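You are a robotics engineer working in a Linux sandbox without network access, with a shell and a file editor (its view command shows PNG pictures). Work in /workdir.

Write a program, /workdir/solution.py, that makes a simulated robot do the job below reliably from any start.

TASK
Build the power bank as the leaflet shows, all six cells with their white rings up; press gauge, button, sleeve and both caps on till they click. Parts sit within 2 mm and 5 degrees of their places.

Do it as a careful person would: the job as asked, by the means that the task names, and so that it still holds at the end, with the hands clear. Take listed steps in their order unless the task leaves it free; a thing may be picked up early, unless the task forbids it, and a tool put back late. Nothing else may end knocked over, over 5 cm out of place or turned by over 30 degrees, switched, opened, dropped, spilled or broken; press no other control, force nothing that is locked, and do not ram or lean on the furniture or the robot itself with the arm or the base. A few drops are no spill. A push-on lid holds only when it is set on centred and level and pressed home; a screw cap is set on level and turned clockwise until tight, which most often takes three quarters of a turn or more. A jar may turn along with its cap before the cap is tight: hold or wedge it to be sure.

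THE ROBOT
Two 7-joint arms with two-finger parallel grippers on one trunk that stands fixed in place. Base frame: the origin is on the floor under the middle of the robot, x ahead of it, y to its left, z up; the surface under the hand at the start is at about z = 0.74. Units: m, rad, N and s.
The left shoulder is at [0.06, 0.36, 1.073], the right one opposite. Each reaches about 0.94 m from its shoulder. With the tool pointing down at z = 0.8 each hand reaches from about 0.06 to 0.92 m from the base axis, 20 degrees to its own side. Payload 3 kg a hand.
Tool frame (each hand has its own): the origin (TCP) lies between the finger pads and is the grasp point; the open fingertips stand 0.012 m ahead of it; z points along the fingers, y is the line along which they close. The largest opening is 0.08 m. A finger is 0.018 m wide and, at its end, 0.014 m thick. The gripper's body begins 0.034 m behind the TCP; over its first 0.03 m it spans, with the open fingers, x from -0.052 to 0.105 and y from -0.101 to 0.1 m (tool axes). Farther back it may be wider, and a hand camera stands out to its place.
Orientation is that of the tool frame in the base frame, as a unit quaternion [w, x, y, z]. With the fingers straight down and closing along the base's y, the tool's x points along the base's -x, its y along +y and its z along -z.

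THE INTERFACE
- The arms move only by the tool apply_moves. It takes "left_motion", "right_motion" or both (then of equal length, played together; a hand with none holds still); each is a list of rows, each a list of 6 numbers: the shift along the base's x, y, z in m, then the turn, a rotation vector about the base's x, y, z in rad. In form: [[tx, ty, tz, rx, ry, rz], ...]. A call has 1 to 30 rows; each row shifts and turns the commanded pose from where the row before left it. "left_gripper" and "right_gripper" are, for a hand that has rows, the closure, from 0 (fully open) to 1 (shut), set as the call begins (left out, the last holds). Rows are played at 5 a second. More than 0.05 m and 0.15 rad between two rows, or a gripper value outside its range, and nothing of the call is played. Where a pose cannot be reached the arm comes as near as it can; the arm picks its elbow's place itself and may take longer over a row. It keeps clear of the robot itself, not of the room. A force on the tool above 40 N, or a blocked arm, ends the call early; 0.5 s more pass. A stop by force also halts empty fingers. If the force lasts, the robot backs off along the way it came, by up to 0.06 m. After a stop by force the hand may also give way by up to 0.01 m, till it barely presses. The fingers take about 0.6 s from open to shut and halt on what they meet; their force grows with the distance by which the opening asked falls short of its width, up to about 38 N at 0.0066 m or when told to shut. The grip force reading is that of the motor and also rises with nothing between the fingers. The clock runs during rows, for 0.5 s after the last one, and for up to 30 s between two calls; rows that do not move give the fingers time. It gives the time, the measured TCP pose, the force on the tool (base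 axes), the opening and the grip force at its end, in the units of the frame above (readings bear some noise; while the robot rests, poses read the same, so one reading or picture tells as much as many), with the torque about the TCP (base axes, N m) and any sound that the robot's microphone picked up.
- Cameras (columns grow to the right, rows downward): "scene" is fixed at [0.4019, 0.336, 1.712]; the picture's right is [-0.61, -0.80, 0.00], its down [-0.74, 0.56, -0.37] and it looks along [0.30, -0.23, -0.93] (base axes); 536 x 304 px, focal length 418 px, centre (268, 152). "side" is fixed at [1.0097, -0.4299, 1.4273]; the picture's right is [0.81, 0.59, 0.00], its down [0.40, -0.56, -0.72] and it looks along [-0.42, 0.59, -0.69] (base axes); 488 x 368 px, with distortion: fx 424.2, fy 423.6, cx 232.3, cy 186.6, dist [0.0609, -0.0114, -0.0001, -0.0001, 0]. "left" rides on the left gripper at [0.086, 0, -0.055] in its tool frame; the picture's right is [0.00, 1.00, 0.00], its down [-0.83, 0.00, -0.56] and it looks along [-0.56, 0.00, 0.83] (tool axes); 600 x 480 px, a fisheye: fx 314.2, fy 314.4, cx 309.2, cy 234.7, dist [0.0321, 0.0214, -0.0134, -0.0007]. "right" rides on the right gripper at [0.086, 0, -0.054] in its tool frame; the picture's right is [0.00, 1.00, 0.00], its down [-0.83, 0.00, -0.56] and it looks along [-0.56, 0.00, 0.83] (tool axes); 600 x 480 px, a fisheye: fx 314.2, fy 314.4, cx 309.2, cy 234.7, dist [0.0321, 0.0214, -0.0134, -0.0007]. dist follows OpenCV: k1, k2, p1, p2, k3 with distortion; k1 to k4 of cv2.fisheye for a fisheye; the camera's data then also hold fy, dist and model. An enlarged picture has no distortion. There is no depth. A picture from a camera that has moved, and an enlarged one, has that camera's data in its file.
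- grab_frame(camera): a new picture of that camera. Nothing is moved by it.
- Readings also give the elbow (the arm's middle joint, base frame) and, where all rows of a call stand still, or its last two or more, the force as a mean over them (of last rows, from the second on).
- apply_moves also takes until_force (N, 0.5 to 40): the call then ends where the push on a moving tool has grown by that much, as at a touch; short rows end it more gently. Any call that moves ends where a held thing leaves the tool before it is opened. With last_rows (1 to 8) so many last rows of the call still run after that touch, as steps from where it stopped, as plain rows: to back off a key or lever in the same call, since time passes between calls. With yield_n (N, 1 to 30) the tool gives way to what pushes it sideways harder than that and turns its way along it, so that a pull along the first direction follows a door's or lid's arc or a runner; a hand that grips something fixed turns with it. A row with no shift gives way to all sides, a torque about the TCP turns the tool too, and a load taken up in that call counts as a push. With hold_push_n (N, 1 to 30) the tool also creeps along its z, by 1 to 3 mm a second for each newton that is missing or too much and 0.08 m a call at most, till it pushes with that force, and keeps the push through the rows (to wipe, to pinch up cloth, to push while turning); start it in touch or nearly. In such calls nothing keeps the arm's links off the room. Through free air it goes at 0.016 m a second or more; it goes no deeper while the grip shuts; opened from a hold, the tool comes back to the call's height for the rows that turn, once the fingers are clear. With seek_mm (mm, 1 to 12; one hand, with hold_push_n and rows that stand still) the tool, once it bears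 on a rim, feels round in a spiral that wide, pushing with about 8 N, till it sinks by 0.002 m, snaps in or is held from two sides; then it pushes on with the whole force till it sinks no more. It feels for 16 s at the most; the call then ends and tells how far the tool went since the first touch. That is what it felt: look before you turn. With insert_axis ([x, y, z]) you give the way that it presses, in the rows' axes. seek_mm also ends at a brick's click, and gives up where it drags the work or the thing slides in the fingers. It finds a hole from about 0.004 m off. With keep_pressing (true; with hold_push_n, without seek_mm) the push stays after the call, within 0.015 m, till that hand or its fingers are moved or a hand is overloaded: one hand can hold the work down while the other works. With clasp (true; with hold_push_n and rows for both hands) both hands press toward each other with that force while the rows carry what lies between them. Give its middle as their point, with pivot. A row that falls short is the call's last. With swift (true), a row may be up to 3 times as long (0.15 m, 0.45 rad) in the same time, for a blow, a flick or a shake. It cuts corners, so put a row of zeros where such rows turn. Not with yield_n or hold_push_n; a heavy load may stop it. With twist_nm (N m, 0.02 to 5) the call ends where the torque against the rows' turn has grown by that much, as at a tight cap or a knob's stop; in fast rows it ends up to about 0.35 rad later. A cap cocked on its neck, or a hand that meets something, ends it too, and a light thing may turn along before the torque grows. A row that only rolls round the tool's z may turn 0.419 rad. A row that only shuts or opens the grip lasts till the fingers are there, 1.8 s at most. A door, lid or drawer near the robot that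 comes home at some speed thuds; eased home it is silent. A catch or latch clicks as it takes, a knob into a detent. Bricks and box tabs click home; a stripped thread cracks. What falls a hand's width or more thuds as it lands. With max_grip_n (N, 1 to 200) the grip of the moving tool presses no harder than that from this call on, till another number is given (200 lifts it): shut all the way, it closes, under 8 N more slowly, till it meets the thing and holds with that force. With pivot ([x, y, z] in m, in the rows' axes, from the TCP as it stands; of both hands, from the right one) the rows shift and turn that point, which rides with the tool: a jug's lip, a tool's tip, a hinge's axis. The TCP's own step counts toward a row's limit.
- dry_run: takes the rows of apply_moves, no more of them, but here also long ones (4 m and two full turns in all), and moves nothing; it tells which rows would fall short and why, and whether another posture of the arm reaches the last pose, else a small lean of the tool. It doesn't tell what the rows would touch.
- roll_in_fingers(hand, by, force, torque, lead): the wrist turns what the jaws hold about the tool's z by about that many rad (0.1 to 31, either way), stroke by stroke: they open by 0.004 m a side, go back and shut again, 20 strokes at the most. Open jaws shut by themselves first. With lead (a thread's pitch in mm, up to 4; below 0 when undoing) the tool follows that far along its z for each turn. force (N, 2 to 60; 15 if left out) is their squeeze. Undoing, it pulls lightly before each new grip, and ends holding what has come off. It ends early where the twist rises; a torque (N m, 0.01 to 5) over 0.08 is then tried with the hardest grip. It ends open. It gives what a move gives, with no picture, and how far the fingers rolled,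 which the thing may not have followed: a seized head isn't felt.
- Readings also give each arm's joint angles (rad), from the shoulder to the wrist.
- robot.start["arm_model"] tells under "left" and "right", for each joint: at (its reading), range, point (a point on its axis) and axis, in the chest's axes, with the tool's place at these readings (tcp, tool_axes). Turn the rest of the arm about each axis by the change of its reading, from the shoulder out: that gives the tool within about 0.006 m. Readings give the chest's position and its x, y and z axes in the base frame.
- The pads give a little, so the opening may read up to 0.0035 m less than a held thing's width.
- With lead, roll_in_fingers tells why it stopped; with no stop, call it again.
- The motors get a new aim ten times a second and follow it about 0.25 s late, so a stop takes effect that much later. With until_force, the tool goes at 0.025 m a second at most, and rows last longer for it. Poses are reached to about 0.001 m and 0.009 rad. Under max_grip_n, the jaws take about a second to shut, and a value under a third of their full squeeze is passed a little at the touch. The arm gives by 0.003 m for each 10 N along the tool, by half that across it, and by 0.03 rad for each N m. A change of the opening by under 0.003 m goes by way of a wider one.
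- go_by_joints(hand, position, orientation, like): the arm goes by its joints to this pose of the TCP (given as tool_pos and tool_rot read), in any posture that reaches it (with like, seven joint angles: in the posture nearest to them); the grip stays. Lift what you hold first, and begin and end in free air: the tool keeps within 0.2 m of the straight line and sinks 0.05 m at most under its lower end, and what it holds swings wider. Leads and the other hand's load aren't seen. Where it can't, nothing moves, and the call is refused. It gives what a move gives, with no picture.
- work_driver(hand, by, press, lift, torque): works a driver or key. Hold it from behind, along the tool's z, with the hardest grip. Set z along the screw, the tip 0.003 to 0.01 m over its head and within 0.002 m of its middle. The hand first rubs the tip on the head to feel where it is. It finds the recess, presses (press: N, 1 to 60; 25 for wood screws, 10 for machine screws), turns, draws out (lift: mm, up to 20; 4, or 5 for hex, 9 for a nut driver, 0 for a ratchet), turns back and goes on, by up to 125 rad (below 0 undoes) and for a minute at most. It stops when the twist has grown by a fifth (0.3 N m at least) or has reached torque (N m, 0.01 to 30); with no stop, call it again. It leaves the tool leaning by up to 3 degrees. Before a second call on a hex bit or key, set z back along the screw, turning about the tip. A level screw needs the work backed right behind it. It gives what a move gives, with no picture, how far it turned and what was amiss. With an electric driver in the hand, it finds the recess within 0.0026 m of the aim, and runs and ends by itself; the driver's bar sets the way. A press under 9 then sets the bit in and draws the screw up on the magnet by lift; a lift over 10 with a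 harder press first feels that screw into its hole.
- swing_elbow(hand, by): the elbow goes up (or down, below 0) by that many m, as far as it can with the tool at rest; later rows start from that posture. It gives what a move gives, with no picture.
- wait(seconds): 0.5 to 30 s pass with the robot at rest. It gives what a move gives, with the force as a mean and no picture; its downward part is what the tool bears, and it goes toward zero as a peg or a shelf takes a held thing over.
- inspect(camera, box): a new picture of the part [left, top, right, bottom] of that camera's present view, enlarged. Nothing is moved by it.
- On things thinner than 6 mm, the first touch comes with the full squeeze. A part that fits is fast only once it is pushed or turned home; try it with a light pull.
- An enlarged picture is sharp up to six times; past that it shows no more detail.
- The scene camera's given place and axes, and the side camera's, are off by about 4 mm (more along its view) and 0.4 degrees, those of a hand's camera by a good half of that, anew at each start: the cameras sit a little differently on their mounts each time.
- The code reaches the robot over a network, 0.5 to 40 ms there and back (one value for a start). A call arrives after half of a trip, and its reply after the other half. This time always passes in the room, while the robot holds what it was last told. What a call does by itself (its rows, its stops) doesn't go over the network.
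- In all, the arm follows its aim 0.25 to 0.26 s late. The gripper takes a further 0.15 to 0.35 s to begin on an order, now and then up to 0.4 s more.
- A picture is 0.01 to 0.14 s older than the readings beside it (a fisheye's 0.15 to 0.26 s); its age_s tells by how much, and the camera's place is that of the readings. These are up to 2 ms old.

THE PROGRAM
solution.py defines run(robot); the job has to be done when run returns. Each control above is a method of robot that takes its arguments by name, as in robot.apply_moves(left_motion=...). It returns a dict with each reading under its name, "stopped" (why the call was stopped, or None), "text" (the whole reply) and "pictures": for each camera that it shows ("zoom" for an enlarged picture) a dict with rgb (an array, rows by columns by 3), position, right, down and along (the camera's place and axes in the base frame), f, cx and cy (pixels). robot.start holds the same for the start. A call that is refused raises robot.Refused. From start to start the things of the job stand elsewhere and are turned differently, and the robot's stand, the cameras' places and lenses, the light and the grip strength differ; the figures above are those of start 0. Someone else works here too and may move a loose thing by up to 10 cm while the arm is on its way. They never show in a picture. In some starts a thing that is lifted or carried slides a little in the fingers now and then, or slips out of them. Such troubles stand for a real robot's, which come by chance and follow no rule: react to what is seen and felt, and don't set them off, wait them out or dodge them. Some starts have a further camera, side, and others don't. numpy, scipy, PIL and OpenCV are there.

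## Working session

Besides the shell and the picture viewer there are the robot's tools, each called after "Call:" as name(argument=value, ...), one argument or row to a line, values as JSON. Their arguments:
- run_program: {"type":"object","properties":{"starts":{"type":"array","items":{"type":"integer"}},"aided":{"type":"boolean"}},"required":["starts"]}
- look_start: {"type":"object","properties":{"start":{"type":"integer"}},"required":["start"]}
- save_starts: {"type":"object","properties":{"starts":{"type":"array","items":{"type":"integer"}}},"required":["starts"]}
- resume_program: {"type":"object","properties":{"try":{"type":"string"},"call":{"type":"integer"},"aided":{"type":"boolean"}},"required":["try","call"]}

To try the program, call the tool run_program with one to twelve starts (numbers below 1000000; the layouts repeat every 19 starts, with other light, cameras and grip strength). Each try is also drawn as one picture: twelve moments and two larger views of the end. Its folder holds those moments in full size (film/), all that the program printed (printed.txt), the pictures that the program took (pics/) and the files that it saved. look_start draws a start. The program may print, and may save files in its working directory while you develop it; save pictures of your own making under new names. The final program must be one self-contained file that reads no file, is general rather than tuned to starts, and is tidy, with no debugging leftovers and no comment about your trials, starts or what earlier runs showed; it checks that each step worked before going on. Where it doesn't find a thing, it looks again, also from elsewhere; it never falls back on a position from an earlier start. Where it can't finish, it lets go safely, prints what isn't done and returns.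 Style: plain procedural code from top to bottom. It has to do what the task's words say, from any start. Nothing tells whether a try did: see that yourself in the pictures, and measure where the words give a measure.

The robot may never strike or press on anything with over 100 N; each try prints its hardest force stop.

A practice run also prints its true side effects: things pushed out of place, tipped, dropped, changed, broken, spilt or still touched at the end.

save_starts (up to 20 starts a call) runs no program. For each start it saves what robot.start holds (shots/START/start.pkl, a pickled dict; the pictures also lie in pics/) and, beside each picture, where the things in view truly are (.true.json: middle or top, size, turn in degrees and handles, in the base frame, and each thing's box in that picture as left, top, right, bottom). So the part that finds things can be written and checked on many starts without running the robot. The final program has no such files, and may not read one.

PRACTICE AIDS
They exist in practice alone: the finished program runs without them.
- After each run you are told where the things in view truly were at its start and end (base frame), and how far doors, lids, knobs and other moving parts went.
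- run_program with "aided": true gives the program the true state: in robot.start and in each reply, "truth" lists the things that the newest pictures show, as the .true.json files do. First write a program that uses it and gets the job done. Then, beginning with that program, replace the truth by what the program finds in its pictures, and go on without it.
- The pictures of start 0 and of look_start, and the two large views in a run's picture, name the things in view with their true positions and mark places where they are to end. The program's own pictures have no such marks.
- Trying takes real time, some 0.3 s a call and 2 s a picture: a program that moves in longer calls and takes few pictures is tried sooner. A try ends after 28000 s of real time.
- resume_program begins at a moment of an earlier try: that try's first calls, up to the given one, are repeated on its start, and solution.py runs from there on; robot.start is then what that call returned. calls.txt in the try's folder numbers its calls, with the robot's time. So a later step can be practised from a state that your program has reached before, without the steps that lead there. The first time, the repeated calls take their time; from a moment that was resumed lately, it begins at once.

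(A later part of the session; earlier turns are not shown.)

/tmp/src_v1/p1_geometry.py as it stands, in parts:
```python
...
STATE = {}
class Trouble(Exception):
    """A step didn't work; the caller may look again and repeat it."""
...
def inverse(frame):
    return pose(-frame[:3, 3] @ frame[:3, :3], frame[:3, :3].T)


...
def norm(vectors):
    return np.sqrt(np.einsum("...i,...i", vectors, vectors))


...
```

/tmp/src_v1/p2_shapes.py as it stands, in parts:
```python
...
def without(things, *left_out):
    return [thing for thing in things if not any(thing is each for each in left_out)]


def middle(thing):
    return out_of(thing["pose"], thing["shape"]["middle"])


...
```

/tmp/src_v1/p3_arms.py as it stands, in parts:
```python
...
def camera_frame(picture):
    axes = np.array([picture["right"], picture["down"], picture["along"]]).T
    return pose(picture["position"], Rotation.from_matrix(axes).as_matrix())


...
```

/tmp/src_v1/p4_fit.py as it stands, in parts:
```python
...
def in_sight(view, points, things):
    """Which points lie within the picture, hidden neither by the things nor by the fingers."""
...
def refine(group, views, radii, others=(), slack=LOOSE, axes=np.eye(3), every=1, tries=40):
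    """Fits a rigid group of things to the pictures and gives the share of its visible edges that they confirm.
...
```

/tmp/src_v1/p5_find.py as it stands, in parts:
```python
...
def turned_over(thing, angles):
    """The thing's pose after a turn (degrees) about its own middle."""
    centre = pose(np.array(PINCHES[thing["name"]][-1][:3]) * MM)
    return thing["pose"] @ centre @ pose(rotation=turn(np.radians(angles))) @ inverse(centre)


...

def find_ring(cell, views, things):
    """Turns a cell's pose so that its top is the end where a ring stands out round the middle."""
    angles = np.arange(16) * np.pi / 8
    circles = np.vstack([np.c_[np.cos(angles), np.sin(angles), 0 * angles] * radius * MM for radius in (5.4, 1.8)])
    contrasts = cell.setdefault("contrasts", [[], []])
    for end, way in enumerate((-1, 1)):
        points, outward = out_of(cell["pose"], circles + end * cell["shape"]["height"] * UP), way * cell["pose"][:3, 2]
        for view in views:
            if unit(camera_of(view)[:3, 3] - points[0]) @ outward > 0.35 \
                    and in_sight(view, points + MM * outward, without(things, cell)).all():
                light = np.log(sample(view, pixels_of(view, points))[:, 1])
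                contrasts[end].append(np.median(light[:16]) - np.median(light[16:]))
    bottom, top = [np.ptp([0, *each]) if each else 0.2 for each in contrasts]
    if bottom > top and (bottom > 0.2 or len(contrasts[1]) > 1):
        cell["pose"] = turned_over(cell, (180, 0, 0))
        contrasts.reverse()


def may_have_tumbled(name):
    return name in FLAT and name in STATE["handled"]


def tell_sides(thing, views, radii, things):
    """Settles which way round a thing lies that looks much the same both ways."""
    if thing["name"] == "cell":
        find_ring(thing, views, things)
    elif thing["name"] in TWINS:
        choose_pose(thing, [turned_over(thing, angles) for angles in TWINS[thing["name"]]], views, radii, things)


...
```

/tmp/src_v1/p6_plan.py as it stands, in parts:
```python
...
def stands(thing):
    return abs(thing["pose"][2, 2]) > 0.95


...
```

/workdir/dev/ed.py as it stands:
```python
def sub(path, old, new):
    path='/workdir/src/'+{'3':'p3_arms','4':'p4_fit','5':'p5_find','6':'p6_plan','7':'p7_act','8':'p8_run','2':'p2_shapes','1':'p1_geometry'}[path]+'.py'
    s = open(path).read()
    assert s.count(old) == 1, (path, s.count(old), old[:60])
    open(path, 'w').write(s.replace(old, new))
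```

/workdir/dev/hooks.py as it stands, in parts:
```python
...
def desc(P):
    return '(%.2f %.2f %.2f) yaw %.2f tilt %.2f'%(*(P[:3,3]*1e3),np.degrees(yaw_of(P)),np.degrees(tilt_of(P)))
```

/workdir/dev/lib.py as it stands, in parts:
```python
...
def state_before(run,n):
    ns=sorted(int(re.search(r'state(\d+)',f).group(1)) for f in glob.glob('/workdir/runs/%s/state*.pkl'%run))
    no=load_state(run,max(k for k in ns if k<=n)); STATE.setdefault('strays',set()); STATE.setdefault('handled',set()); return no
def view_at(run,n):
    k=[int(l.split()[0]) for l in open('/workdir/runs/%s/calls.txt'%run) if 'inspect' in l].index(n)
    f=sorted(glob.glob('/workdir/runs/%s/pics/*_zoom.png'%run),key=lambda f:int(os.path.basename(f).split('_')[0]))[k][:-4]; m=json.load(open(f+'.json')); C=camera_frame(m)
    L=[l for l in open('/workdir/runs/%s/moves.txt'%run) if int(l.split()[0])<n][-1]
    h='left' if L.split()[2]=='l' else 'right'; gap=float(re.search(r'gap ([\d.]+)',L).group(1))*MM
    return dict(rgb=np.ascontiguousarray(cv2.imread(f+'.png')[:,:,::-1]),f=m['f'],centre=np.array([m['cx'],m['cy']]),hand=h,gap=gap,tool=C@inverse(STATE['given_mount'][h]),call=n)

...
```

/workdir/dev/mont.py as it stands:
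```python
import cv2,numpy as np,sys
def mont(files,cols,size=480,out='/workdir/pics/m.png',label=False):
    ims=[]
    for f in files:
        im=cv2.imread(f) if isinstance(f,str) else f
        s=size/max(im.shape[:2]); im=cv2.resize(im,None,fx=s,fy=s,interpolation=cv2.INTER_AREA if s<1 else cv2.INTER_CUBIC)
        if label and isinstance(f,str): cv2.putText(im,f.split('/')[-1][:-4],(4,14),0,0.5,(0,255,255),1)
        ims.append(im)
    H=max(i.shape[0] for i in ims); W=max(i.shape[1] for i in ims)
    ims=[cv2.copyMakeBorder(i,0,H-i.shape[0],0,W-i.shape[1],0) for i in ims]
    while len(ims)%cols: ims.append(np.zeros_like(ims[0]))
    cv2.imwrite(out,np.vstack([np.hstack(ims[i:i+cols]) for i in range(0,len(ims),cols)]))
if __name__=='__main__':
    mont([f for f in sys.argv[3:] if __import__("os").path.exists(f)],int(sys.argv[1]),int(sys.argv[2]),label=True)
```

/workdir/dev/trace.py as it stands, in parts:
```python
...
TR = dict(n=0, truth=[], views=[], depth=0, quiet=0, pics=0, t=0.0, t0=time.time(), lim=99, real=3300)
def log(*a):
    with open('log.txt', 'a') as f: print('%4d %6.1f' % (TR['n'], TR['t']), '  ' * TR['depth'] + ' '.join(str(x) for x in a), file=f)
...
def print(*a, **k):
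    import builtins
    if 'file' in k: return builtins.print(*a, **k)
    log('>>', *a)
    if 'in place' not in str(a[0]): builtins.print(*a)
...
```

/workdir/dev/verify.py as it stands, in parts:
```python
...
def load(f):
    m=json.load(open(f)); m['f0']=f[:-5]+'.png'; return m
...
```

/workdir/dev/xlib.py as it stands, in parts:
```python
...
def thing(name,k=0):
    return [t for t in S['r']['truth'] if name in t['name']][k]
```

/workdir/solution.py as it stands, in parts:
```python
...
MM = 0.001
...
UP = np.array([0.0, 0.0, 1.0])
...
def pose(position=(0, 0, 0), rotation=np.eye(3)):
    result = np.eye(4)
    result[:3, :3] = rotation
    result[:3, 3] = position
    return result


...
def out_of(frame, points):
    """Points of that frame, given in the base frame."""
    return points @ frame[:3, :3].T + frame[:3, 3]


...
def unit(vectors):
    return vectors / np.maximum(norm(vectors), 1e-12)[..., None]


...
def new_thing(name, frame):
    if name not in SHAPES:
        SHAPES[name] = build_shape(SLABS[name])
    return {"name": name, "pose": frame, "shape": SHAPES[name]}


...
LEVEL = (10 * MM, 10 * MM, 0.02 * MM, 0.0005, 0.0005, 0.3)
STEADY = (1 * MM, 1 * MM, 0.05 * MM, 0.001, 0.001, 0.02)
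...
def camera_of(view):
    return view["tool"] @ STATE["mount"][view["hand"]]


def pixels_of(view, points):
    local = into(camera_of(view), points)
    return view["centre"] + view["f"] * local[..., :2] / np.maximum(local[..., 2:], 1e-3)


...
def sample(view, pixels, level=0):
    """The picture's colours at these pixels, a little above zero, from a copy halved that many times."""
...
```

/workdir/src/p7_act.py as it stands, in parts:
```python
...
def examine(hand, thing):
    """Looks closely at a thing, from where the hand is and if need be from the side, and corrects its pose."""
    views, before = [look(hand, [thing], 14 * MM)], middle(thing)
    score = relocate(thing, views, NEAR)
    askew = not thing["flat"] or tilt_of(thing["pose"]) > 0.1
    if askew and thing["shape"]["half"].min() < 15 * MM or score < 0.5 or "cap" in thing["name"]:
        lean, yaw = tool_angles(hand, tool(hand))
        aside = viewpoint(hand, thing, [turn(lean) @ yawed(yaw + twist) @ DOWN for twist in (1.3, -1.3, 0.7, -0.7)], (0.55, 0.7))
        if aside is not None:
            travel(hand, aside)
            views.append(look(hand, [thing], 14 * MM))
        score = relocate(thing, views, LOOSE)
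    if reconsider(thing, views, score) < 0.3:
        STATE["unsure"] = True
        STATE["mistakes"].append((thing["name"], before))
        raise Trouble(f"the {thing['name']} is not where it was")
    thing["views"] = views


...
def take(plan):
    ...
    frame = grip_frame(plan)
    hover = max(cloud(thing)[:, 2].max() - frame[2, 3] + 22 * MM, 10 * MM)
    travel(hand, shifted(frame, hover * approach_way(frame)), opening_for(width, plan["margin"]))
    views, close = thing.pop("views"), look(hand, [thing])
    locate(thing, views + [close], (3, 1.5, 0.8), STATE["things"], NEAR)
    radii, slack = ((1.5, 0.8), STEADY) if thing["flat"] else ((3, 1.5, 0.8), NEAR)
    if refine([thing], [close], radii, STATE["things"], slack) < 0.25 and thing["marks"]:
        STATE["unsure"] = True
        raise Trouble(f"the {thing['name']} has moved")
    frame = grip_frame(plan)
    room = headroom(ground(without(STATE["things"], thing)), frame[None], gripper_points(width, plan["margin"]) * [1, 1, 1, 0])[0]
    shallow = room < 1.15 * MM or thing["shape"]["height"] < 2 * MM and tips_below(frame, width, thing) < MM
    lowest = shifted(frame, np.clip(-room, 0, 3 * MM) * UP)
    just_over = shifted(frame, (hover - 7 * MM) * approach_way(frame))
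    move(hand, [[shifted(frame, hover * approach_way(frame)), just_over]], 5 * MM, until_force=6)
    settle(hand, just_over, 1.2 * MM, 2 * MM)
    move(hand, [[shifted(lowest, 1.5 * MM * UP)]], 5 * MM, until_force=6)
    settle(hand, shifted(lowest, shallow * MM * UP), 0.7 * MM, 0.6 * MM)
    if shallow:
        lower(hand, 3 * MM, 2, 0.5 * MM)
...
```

View /workdir/pics/m.png

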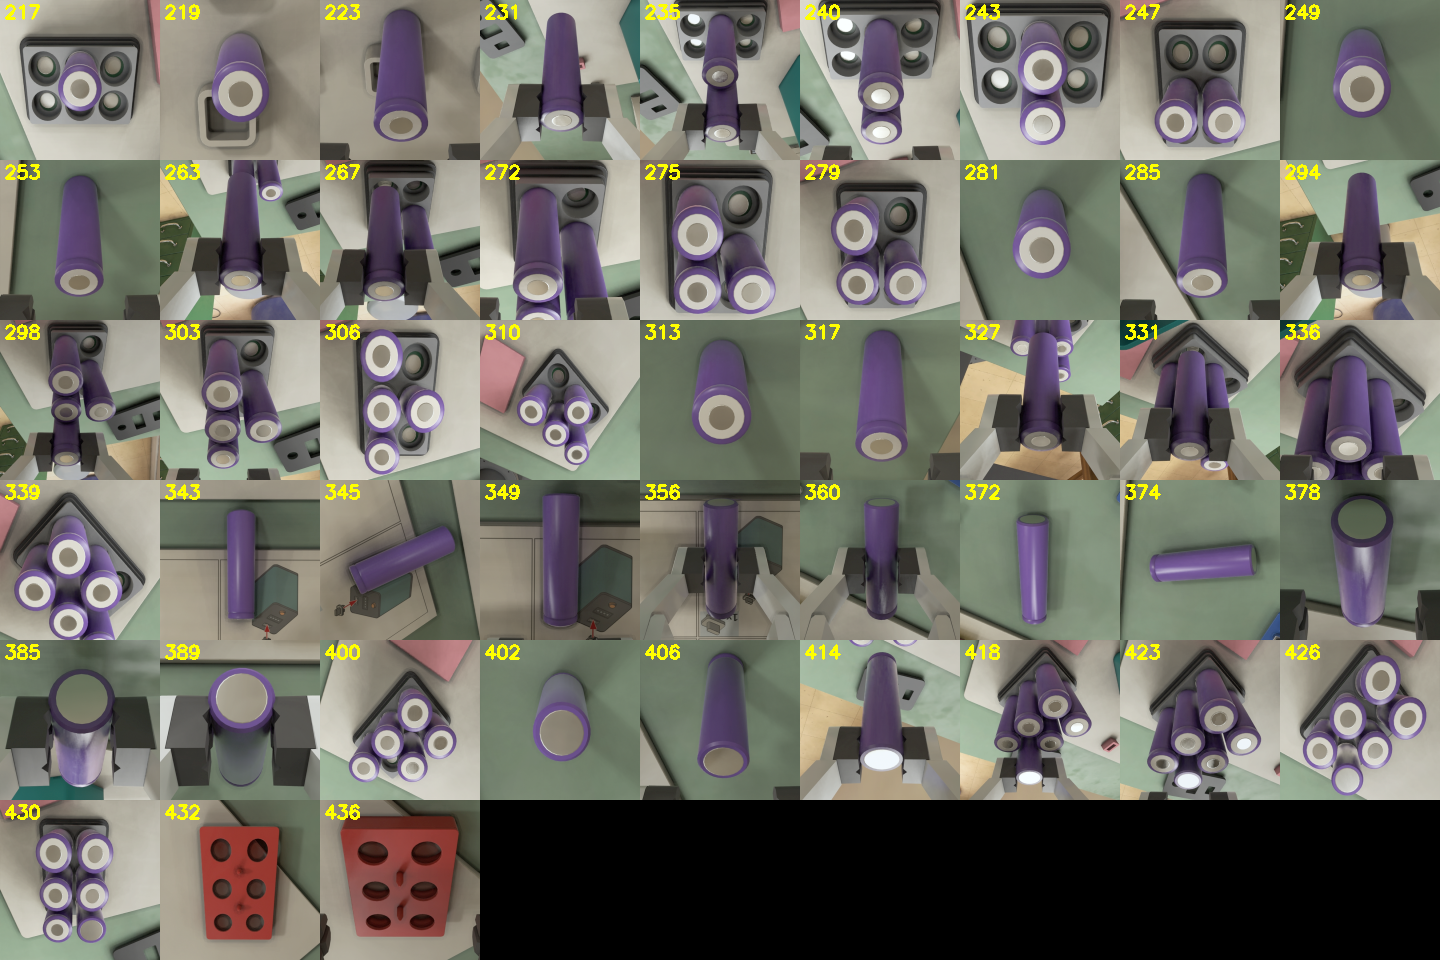

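```bash
cd /workdir; sed -n '/^def shoot/,/^def begin/p' src/p3_arms.py | head -60; sed -n 34,46p dev/lib.py | cut -c1-260; grep -n "tell_sides\|contrasts" src/*.py; sed -n '/^def sample/,/^$/p' src/p4_fit.py
```

```text
def shoot(hand, points):
    """An enlarged picture of the region of these points."""
    pixels = lens_pixels(hand, tool(hand), points)
    size = STATE["lens"][hand]["rgb"].shape[1::-1]
    low, high = pixels.min(0), pixels.max(0)
    grow = np.maximum(100 - (high - low), 0) / 2
    low, high = np.maximum(low - grow, 0), np.minimum(high + grow, size)
    if (high - low).min() < 30:
        raise Trouble(f"the {hand} camera doesn't see the place")
    box = [int(value) for value in np.r_[low, high]]
    picture = note(STATE["robot"].inspect(camera=hand, box=box))["pictures"]["zoom"]
    return {"rgb": picture["rgb"], "f": picture["f"], "centre": np.array([picture["cx"], picture["cy"]]),
            "hand": hand, "gap": float(reading(hand, "finger_gap")),
            "tool": camera_frame(picture) @ inverse(STATE["given_mount"][hand])}


def look(hand, things, margin=6 * MM):
    return shoot(hand, np.vstack([corners(thing) + margin * unit(corners(thing) - middle(thing)) for thing in things]))


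def begin(robot):
def view_at(run,n):
    k=[int(l.split()[0]) for l in open('/workdir/runs/%s/calls.txt'%run) if 'inspect' in l].index(n)
    f=sorted(glob.glob('/workdir/runs/%s/pics/*_zoom.png'%run),key=lambda f:int(os.path.basename(f).split('_')[0]))[k][:-4]; m=json.load(open(f+'.json')); C=camera_frame(m)
    L=[l for l in open('/workdir/runs/%s/moves.txt'%run) if int(l.split()[0])<n][-1]
    h='left' if L.split()[2]=='l' else 'right'; gap=float(re.search(r'gap ([\d.]+)',L).group(1))*MM
    return dict(rgb=np.ascontiguousarray(cv2.imread(f+'.png')[:,:,::-1]),f=m['f'],centre=np.array([m['cx'],m['cy']]),hand=h,gap=gap,tool=C@inverse(STATE['given_mount'][h]),call=n)

def examines(pattern,names):
    for f in sorted(glob.glob('/workdir/runs/%s/log.txt'%pattern)):
        run=f.split('/')[-2]; block=[]
        if not os.path.isdir('/workdir/runs/%s/pics'%run): continue
        for l in open(f):
            m=re.search(r'refine (.+?) \[([\d, ]+)\] (\w*) s=([\d.]+) n=\d+ \((.+?)\) yaw (\S+) tilt (\S+)',l)
src/p5_find.py:261:    contrasts = cell.setdefault("contrasts", [[], []])
src/p5_find.py:268:                contrasts[end].append(np.median(light[:16]) - np.median(light[16:]))
src/p5_find.py:269:    bottom, top = [np.ptp([0, *each]) if each else 0.2 for each in contrasts]
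src/p5_find.py:270:    if bottom > top and (bottom > 0.2 or len(contrasts[1]) > 1):
src/p5_find.py:272:        contrasts.reverse()
src/p5_find.py:279:def tell_sides(thing, views, radii, things):
src/p5_find.py:370:                tell_sides(thing, views_of(thing, views), (4, 3), things)
src/p7_act.py:92:    tell_sides(thing, views, (2, 1), things)
def sample(view, pixels, level=0):
    """The picture's colours at these pixels, a little above zero, from a copy halved that many times."""
    if "pyramid" not in view:
        view["pyramid"] = [cv2.GaussianBlur((view["rgb"].astype(np.uint16) + 10) * 128, (0, 0), 0.8)]
    while len(view["pyramid"]) <= level:
        view["pyramid"].append(cv2.pyrDown(view["pyramid"][-1]))
    where = (pixels / 2 ** level).astype(np.float32).reshape(len(pixels), -1, 2)
    found = cv2.remap(view["pyramid"][level], where, None, cv2.INTER_LINEAR, borderMode=cv2.BORDER_REPLICATE)
    return found.reshape(*pixels.shape[:-1], 3).astype(np.float32) / 128
```

```bash
cd /workdir; cmp solution.py /tmp/final_v1.py && echo same; cat > dev/n19.py <<'EOF'
exec(open('/workdir/dev/lib.py').read())
A=np.arange(24)*np.pi/12; RAD=np.arange(1.5,6.01,0.25)
def prof(cell,view,end):
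    pts=np.vstack([np.c_[np.cos(A),np.sin(A),0*A]*r*MM for r in RAD])+end*cell['shape']['height']*UP
    pts=out_of(cell['pose'],pts); out=(2*end-1)*cell['pose'][:3,2]
    face=unit(camera_of(view)[:3,3]-pts[0])@out
    return face,np.log(sample(view,pixels_of(view,pts))).reshape(len(RAD),len(A),3)
rows=[]
for f in sorted(glob.glob('/workdir/runs/03[4-9]*/log.txt')):
    run=f.split('/')[-2]
    if not os.path.isdir('/workdir/runs/%s/pics'%run): continue
    first=True
    for l in open(f):
        m=re.search(r'refine cell \[(\d+)\] (LEVEL|STEADY) s=([\d.]+) n=\d+ \((.+?)\) yaw (\S+) tilt (\S+)',l)
        if not m or float(m.group(6))>3 or float(m.group(3))<0.4: continue
        n=int(m.group(1))
        if rows and rows[-1][:2]==(run,n): continue
        try:
            if first: state_before(run,n); first=False
            v=view_at(run,n)
        except Exception as e: continue
        c=new_thing('cell',pose(np.array(m.group(4).split(),float)*MM))
        face,P=prof(c,v,1); rows.append((run,n,m.group(2),face,P))
pickle.dump(rows,open('/tmp/rings.pkl','wb')); print(len(rows))
for kind in('LEVEL','STEADY'):
    R=[r for r in rows if r[2]==kind]
    c=np.array([np.median(r[4][15:17,:,1].mean(0)-r[4][1:3,:,1].mean(0)) for r in R])
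    print(kind,len(R),'face',np.round(np.quantile([r[3] for r in R],[0,.5,1]),2),'abs contrast q',np.round(np.quantile(abs(c),[0,.01,.03,.05,.1,.25,.5,1]),3))
EOF
timeout 400 python3 dev/n19.py
```

```text
same
407
LEVEL 205 face [0.4  0.97 0.97] abs contrast q [0.01 0.26 0.29 0.31 0.34 0.45 0.51 1.05]
STEADY 202 face [0.01 0.66 0.71] abs contrast q [0.   0.   0.01 0.03 0.07 0.17 0.24 0.75]
```

```bash
cd /workdir; cat > dev/n20.py <<'EOF'
exec(open('/workdir/dev/n19.py').read().split('rows=[]')[0])
rows=pickle.load(open('/tmp/rings.pkl','rb'))
def feats(P):
    G=P[2:17,:,1]
    opp=(G[:,:12]+G[:,12:])/2
    return abs(np.median(G[-2:].mean(0)-G[:2].mean(0))), np.median(np.ptp(opp,axis=0)), np.ptp(np.median(G,1))
for lo,hi in((.85,1),(.5,.85),(.35,.5)):
    F=np.array([feats(r[4]) for r in rows if lo<r[3]<=hi])
    if len(F): print(lo,len(F)); print(np.round(np.quantile(F,[0,.02,.05,.1,.25,.5],axis=0).T,3))
# plain ends, from the unaided try
state_before('039_start154',400); run='041_start95002'
calls=[int(l.split()[0]) for l in open('/workdir/runs/%s/calls.txt'%run) if 'inspect' in l]
fs=sorted(glob.glob('/workdir/runs/%s/pics/*_zoom.png'%run),key=lambda f:int(os.path.basename(f).split('_')[0]))
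STATE['mount']=STATE['given_mount']
def va(n):
    f=fs[calls.index(n)][:-4]; m=json.load(open(f+'.json'))
    return dict(rgb=np.ascontiguousarray(cv2.imread(f+'.png')[:,:,::-1]),f=m['f'],centre=np.array([m['cx'],m['cy']]),hand='left',gap=0.03,tool=camera_frame(m)@inverse(STATE['given_mount']['left']),call=n)
for n in (402,406):
    v=va(n); best=None
    for dx in np.arange(-20,21,8):
      for dy in np.arange(-16,17,8):
        c=new_thing('cell',pose([0.68+dx*MM,0.14+dy*MM,0.74])); s=refine([c],[v],(7,4,2,1),slack=LEVEL)
        if best is None or s>best[0]: best=(s,c)
    face,P=prof(best[1],v,1); print(n,round(best[0],2),np.round(best[1]['pose'][:3,3]*1e3),round(face,2),np.round(feats(P),3))
for n in (426,430):
  v=va(n)
  for x,y in [(631,-113),(643,-73),(651,-119),(637,-93),(663,-78),(657,-99)]:
    c=new_thing('cell',pose([x*MM,y*MM,0.7515])); s=refine([c],[v],(3,2,1),slack=LEVEL); face,P=prof(c,v,1); print(n,x,y,round(s,2),round(face,2),np.round(feats(P),3))
EOF
python3 dev/n20.py; sed -n 355,374p src/p5_find.py
```

```text
0.85 185
[[0.01 0.29 0.33 0.38 0.47 0.51]
 [0.04 0.3  0.34 0.38 0.47 0.52]
 [0.02 0.3  0.33 0.38 0.47 0.52]]
0.5 214
[[0.   0.01 0.03 0.08 0.19 0.26]
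 [0.   0.07 0.11 0.16 0.22 0.28]
 [0.   0.05 0.1  0.15 0.23 0.28]]
0.35 3
[[0.09 0.1  0.1  0.11 0.14 0.19]
 [0.14 0.15 0.15 0.15 0.17 0.2 ]
 [0.15 0.15 0.15 0.16 0.18 0.2 ]]
402 0.58 [684. 139. 740.] 0.97 [0.   0.01 0.01]
406 0.45 [686. 139. 740.] 0.67 [0.03 0.05 0.04]
426 631 -113 0.59 0.97 [0.41 0.42 0.42]
426 643 -73 0.71 0.99 [0.57 0.57 0.57]
426 651 -119 0.35 0.95 [0.01 0.01 0.01]
426 637 -93 0.72 0.99 [0.52 0.53 0.53]
426 663 -78 0.59 0.97 [0.59 0.6  0.6 ]
426 657 -99 0.58 0.97 [0.32 0.34 0.34]
430 631 -113 0.48 0.9 [0.66 0.67 0.67]
430 643 -73 0.67 0.99 [0.56 0.56 0.56]
430 651 -119 0.47 0.9 [0.02 0.03 0.02]
430 637 -93 0.52 0.95 [0.57 0.58 0.57]
430 663 -78 0.66 0.99 [0.37 0.38 0.37]
430 657 -99 0.51 0.95 [0.36 0.38 0.37]
def find_things(views, field, known):
    """All the things that the views show, beside those that are known."""
    things = list(known)
    for name, (count, _, floors, _) in KINDS.items():
        count -= sum(thing["name"] == name for thing in known)
        if count <= 0:
            continue
        if name in ("top cap", "gauge", "dust cap"):
            field = build_field(views, things, LEVELS[:20 if may_have_tumbled(name) else 9])
        found = find_kind(field, views, name, count, things, floors)
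        if name in STATE["strays"] and sum(thing["score"] > SURE for thing in found) < count:
            found = best_apart(found + find_on_stack(views, name, things), [], count)
        for thing in found:
            if name not in SQUARELY:
                locate(thing, views_of(thing, views), (5, 3, 2.5), things)
                tell_sides(thing, views_of(thing, views), (4, 3), things)
            if name in SQUARELY or thing["score"] > (0.25 if name in ("button", "cell") else 0.1):
                things.append(thing)
    return things
```

```bash
cd /workdir; grep -c "def ring_evidence" src/p5_find.py; cat > /tmp/e.py <<'EOF'
exec(open('/workdir/dev/ed.py').read())
s=open('/workdir/src/p5_find.py').read()
old=s[s.index('def find_ring('):s.index('def may_have_tumbled')]
sub('5', old, '''def ring_evidence(cell, views, things):
    """How clearly the views show a ring round the middle of a cell's top and none at its bottom; below 0 for the reverse.

    Close and square views count most. A ring that shows counts for more than one that doesn't, since glare may hide it.
    """
    angles, evidence = np.arange(16) * np.pi / 8, 0.0
    circles = np.vstack([np.c_[np.cos(angles), np.sin(angles), 0 * angles] * radius * MM for radius in np.arange(2, 5.5, 0.25)])
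    for end, way in enumerate((-1, 1)):
        points, outward = out_of(cell["pose"], circles + end * cell["shape"]["height"] * UP), way * cell["pose"][:3, 2]
        for view in views:
            sight = camera_of(view)[:3, 3] - points[0]
            if unit(sight) @ outward > 0.35 and in_sight(view, points[::5] + MM * outward, without(things, cell)).all():
                contrast = np.ptp(np.median(np.log(sample(view, pixels_of(view, points))[:, 1]).reshape(-1, 16), 1))
                weight = (unit(sight) @ outward) ** 4 * (1 if norm(sight) < 0.22 else 0.3)
                evidence += way * weight * np.clip(contrast / 0.05 - 2, -1, 2)
    return evidence


def turn_ring_up(cell, views, things):
    """Turns a cell's pose over if these views, with what was seen before, put the ring at its bottom; tells whether it did."""
    evidence = cell.get("ring", 0.0) + ring_evidence(cell, views, things)
    cell["ring"] = min(abs(evidence), 0.7)
    if evidence < 0:
        cell["pose"] = turned_over(cell, (180, 0, 0))
    return evidence < 0


''')
sub('5', '        find_ring(thing, views, things)', '        turn_ring_up(thing, views, things)')
sub('7', '''    if askew and thing["shape"]["half"].min() < 15 * MM or score < 0.5 or "cap" in thing["name"]:
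''', '''    doubtful = score < 0.5 or thing["name"] == "cell" and ring_evidence(thing, views, STATE["things"]) < 0.5
    if askew and thing["shape"]["half"].min() < 15 * MM or doubtful or "cap" in thing["name"]:
''')
sub('7', '''        raise Trouble(f"the {thing['name']} has moved")
''', '''        raise Trouble(f"the {thing['name']} has moved")
    if thing["name"] == "cell" and turn_ring_up(thing, [close], STATE["things"]):
        raise Trouble("its ring is at the other end")
''')
EOF
python3 /tmp/e.py; grep -n "find_ring" dev/trace.py dev/mock.py dev/hooks.py src/*.py | cut -c1-200; grep -n "def wrap\|^def \|^for " dev/trace.py | cut -c1-170; grep -n "sample\|look\b\|def look\|def refine\|tell_sides" dev/mock.py | cut -c1-200
```

```text
0
5:def log(*a):
7:def caller():
37:def near_truth(th):
42:def dump_views(tag, things):
49:def wrap(name, after=None, quiet=False):
63:def a_shoot(r, dt, *a):
68:def a_refine(r, dt, group, views, radii, others=(), slack=LOOSE, *a, **k):
75:def a_plan(r, dt, step, targets):
79:def flush(tag, things):
82:def a_thing(tag):
89:def a_grip(r, dt, *a, **k):
92:def a_survey(r, dt):
100:for _n in ('examine', 'take', 'aim', 'sits_right', 'secure', 'check_stack'): wrap(_n, a_thing(_n))
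101:for _n in ('feel_in', 'press_home', 'square_up', 'let_go', 'set_down', 'clear_hands', 'unwind', 'examine_anyhow', 'free_hand', 'grip_sleeve', 'level_top_cap', 'hand_o
103:def light(x):
109:def do_step(step):
121:def leaflet_steps():
125:def print(*a, **k):
131:def run(robot):
36:def refine(group,*a,**k): group[0]['marks']=100; return .9
37:def tell_sides(*a): pass
```

```bash
cd /workdir; grep -c "def ring_evidence" src/p5_find.py; grep -q "def ring_evidence" dev/mock.py || sed -i 's/^def tell_sides(\*a): pass/def tell_sides(*a): pass\ndef ring_evidence(*a): return 1.0/' dev/mock.py
cat > dev/trace2.py <<'EOF'

_turn_ring_up = turn_ring_up
def turn_ring_up(cell, views, things):
    b = cell.get('ring', 0); e = ring_evidence(cell, views, things); r = _turn_ring_up(cell, views, things)
    log('RING', desc(cell['pose']), 'before %.2f evidence %.2f' % (b, e), len(views), r); return r
EOF
cat > dev/exp_ring.py <<'EOF'

_turn2 = turn_ring_up
def turn_ring_up(cell, views, things):
    if not TR.get('forced') and middle(cell)[0] > 0.85 and abs(cell['pose'][2, 2]) < 0.8:
        cell['force'] = True
        if cell['pose'][2, 2] < 0: cell['pose'] = turned_over(cell, (180, 0, 0))
    if cell.get('force') and stands(cell): cell['force'] = False; TR['forced'] = True; cell['ring'] = 0.7
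    if cell.get('force'):
        log('RING forced', desc(cell['pose']), 'evidence %.2f' % ring_evidence(cell, views, things), len(views)); return False
    return _turn2(cell, views, things)
EOF
timeout 200 python3 dev/mock.py 0 2>&1 | tail -1 | cut -c1-200; ./build.sh dev/hooks.py dev/trace.py dev/trace2.py dev/exp_ring.py dev/opt.py
```

```text
1
0 left 0 411 841.5000000000002 15.936820109
```

Call:
run_program(
  starts=[95002,570006,95010,196],
  aided=true,
)

```text
start 95002: the program ran to its end; ended at 1073 s after 816 calls; force stops 0; side effects: none; picture: runs/042_start95002/film.png
truly, at the start (base frame, m): case foot middle [0.779, 0.15, 0.745], turned -85.0 degrees; green contact board middle [0.785, 0.255, 0.755], turned -90.0 degrees; grey cell spacer middle [0.785, 0.332, 0.751], turned -90.0 degrees; red cell spacer middle [0.771, 0.42, 0.753], turned -137.0 degrees; round cell middle [0.693, 0.125, 0.772], turned -117.0 degrees; round cell middle [0.616, 0.478, 0.772], turned 15.0 degrees; round cell middle [0.87, 0.287, 0.77], turned -89.0 degrees; round cell middle [0.583, 0.226, 0.777], turned -101.0 degrees; round cell middle [0.795, 0.492, 0.772], turned 33.0 degrees; round cell middle [0.655, 0.334, 0.777], turned -95.0 degrees; yellow contact board middle [0.635, 0.045, 0.755], turned -90.0 degrees; blue power board middle [0.717, 0.229, 0.751], turned -1.0 degrees; charge gauge middle [0.838, -0.106, 0.75], turned 170.0 degrees; orange button middle [0.566, -0.016, 0.745], turned 91.0 degrees; case sleeve middle [0.734, -0.015, 0.785], turned -32.0 degrees; top cap middle [0.704, -0.201, 0.744], turned -78.0 degrees
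truly, at the end (base frame, m): case foot middle [0.682, -0.096, 0.75], turned -29.0 degrees; green contact board middle [0.682, -0.096, 0.75], turned -29.0 degrees; grey cell spacer middle [0.682, -0.096, 0.756], turned -29.0 degrees; red cell spacer middle [0.682, -0.096, 0.817], turned 151.0 degrees; round cell middle [0.673, -0.091, 0.784], turned -124.0 degrees; round cell middle [0.701, -0.082, 0.784], turned -109.0 degrees; round cell middle [0.692, -0.101, 0.784], turned -107.0 degrees; round cell middle [0.684, -0.072, 0.784], turned -154.0 degrees; round cell middle [0.663, -0.109, 0.784], turned 41.0 degrees; round cell middle [0.682, -0.119, 0.784], turned 150.0 degrees; yellow contact board middle [0.682, -0.096, 0.819], turned -29.0 degrees; blue power board middle [0.682, -0.096, 0.826], turned -29.0 degrees; charge gauge middle [0.682, -0.096, 0.826], turned 151.0 degrees; orange button middle [0.671, -0.116, 0.829], turned 112.0 degrees; case sleeve middle [0.682, -0.096, 0.789], turned -29.0 degrees; top cap middle [0.682, -0.096, 0.829], turned -29.0 degrees
Trouble with the foot: the foot is not between the fingers.
The power bank is built.

start 570006: the program ran to its end; ended at 1879 s after 1360 calls; force stops 0; side effects: none; picture: runs/042_start570006/film.png
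truly, at the start (base frame, m): case foot middle [0.758, 0.145, 0.745], turned -113.0 degrees; green contact board middle [0.785, 0.255, 0.755], turned -90.0 degrees; grey cell spacer middle [0.785, 0.332, 0.751], turned -90.0 degrees; red cell spacer middle [0.807, 0.436, 0.753], turned 77.0 degrees; round cell middle [0.553, 0.367, 0.772], turned -81.0 degrees; round cell middle [0.683, 0.503, 0.772], turned -15.0 degrees; round cell middle [0.615, 0.168, 0.772], turned -178.0 degrees; round cell middle [0.683, 0.119, 0.772], turned -121.0 degrees; round cell middle [0.715, 0.485, 0.749], turned 174.0 degrees; round cell middle [0.723, 0.345, 0.777], turned 140.0 degrees; yellow contact board middle [0.635, 0.045, 0.755], turned -90.0 degrees; blue power board middle [0.635, 0.033, 0.761], turned 18.0 degrees; charge gauge middle [0.856, -0.005, 0.746], turned 66.0 degrees; orange button middle [0.571, -0.076, 0.745], turned -115.0 degrees; case sleeve middle [0.862, -0.16, 0.783], turned 76.0 degrees; top cap middle [0.759, -0.04, 0.749], turned -141.0 degrees
truly, at the end (base frame, m): case foot middle [0.684, -0.096, 0.75], turned -118.0 degrees; green contact board middle [0.683, -0.096, 0.75], turned -118.0 degrees; grey cell spacer middle [0.684, -0.096, 0.756], turned -118.0 degrees; red cell spacer middle [0.684, -0.096, 0.817], turned 62.0 degrees; round cell middle [0.689, -0.087, 0.784], turned 154.0 degrees; round cell middle [0.67, -0.077, 0.784], turned -101.0 degrees; round cell middle [0.66, -0.096, 0.784], turned 177.0 degrees; round cell middle [0.697, -0.115, 0.784], turned -179.0 degrees; round cell middle [0.707, -0.097, 0.784], turned -78.0 degrees; round cell middle [0.679, -0.106, 0.784], turned 22.0 degrees; yellow contact board middle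 [0.684, -0.096, 0.819], turned -118.0 degrees; blue power board middle [0.684, -0.096, 0.826], turned 62.0 degrees; charge gauge middle [0.684, -0.096, 0.826], turned 62.0 degrees; orange button middle [0.704, -0.107, 0.829], turned -179.0 degrees; case sleeve middle [0.684, -0.096, 0.789], turned 62.0 degrees; top cap middle [0.684, -0.096, 0.829], turned 62.0 degrees
Trouble with the cell: the cell is not between the fingers.
Trouble with the cell: the cell has moved.
Trouble with the cell: its ring is at the other end.
Trouble with the cell: its ring is at the other end.
Trouble with the yellow: the yellow is not between the fingers.
Trouble with the yellow: the yellow is not between the fingers.
Trouble with the gauge: the left arm fell short.
The power bank is built.

start 95010: the program ran to its end; ended at 1033 s after 787 calls; force stops 0; side effects: none; picture: runs/042_start95010/film.png
truly, at the start (base frame, m): case foot middle [0.782, 0.205, 0.745], turned -18.0 degrees; green contact board middle [0.785, 0.305, 0.755], turned -90.0 degrees; grey cell spacer middle [0.823, 0.386, 0.751], turned -2.0 degrees; red cell spacer middle [0.688, 0.551, 0.748], turned -113.0 degrees; round cell middle [0.944, 0.486, 0.772], turned 178.0 degrees; round cell middle [0.622, 0.505, 0.772], turned -130.0 degrees; round cell middle [0.571, 0.52, 0.772], turned 135.0 degrees; round cell middle [0.627, 0.188, 0.772], turned 128.0 degrees; round cell middle [0.583, 0.428, 0.777], turned -19.0 degrees; round cell middle [0.642, 0.289, 0.777], turned 163.0 degrees; yellow contact board middle [0.635, 0.095, 0.755], turned -90.0 degrees; blue power board middle [0.604, -0.131, 0.749], turned -50.0 degrees; charge gauge middle [0.691, 0.198, 0.745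], turned 81.0 degrees; orange button middle [0.648, -0.119, 0.745], turned 113.0 degrees; case sleeve middle [0.804, 0.062, 0.785], turned 50.0 degrees; top cap middle [0.73, -0.128, 0.746], turned 9.0 degrees
truly, at the end (base frame, m): case foot middle [0.693, -0.039, 0.75], turned -120.0 degrees; green contact board middle [0.693, -0.039, 0.75], turned -121.0 degrees; grey cell spacer middle [0.693, -0.039, 0.756], turned -120.0 degrees; red cell spacer middle [0.694, -0.039, 0.817], turned -120.0 degrees; round cell middle [0.67, -0.037, 0.784], turned -156.0 degrees; round cell middle [0.699, -0.029, 0.784], turned 89.0 degrees; round cell middle [0.706, -0.059, 0.784], turned 49.0 degrees; round cell middle [0.688, -0.048, 0.784], turned 26.0 degrees; round cell middle [0.681, -0.019, 0.784], turned -49.0 degrees; round cell middle [0.717, -0.04, 0.784], turned 142.0 degrees; yellow contact board middle [0.694, -0.038, 0.819], turned -120.0 degrees; blue power board middle [0.693, -0.038, 0.826], turned -120.0 degrees; charge gauge middle [0.693, -0.038, 0.827], turned 60.0 degrees; orange button middle [0.673, -0.027, 0.83], turned 3.0 degrees; case sleeve middle [0.693, -0.039, 0.789], turned 60.0 degrees; top cap middle [0.693, -0.039, 0.829], turned -120.0 degrees
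Trouble with the cell: the left arm fell short.
The power bank is built.

start 196: the program ran to its end; ended at 1190 s after 852 calls; force stops 1, the hardest at 40 N; side effects: none; picture: runs/042_start196/film.png
truly, at the start (base frame, m): case foot middle [0.758, 0.145, 0.745], turned -113.0 degrees; green contact board middle [0.785, 0.255, 0.755], turned -90.0 degrees; grey cell spacer middle [0.785, 0.332, 0.751], turned -90.0 degrees; red cell spacer middle [0.807, 0.436, 0.753], turned 77.0 degrees; round cell middle [0.553, 0.367, 0.772], turned -81.0 degrees; round cell middle [0.683, 0.503, 0.772], turned -15.0 degrees; round cell middle [0.615, 0.168, 0.772], turned -178.0 degrees; round cell middle [0.683, 0.119, 0.772], turned -121.0 degrees; round cell middle [0.715, 0.485, 0.749], turned 174.0 degrees; round cell middle [0.723, 0.345, 0.777], turned 140.0 degrees; yellow contact board middle [0.635, 0.045, 0.755], turned -90.0 degrees; blue power board middle [0.635, 0.033, 0.761], turned 18.0 degrees; charge gauge middle [0.856, -0.005, 0.746], turned 66.0 degrees; orange button middle [0.571, -0.076, 0.745], turned -115.0 degrees; case sleeve middle [0.862, -0.16, 0.783], turned 76.0 degrees; top cap middle [0.759, -0.04, 0.749], turned -141.0 degrees
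truly, at the end (base frame, m): case foot middle [0.678, -0.097, 0.75], turned -119.0 degrees; green contact board middle [0.678, -0.097, 0.75], turned -119.0 degrees; grey cell spacer middle [0.678, -0.097, 0.756], turned 61.0 degrees; red cell spacer middle [0.678, -0.097, 0.817], turned 61.0 degrees; round cell middle [0.664, -0.078, 0.784], turned -162.0 degrees; round cell middle [0.673, -0.106, 0.784], turned -143.0 degrees; round cell middle [0.654, -0.096, 0.784], turned 175.0 degrees; round cell middle [0.691, -0.116, 0.784], turned -133.0 degrees; round cell middle [0.683, -0.088, 0.784], turned 140.0 degrees; round cell middle [0.701, -0.098, 0.784], turned 150.0 degrees; yellow contact board middle [0.678, -0.096, 0.819], turned -119.0 degrees; blue power board middle [0.678, -0.096, 0.826], turned 61.0 degrees; charge gauge middle [0.678, -0.096, 0.826], turned -119.0 degrees; orange button middle [0.698, -0.108, 0.829], turned -177.0 degrees; case sleeve middle [0.678, -0.097, 0.789], turned 61.0 degrees; top cap middle [0.678, -0.097, 0.829], turned 61.0 degrees
The power bank is built.
```

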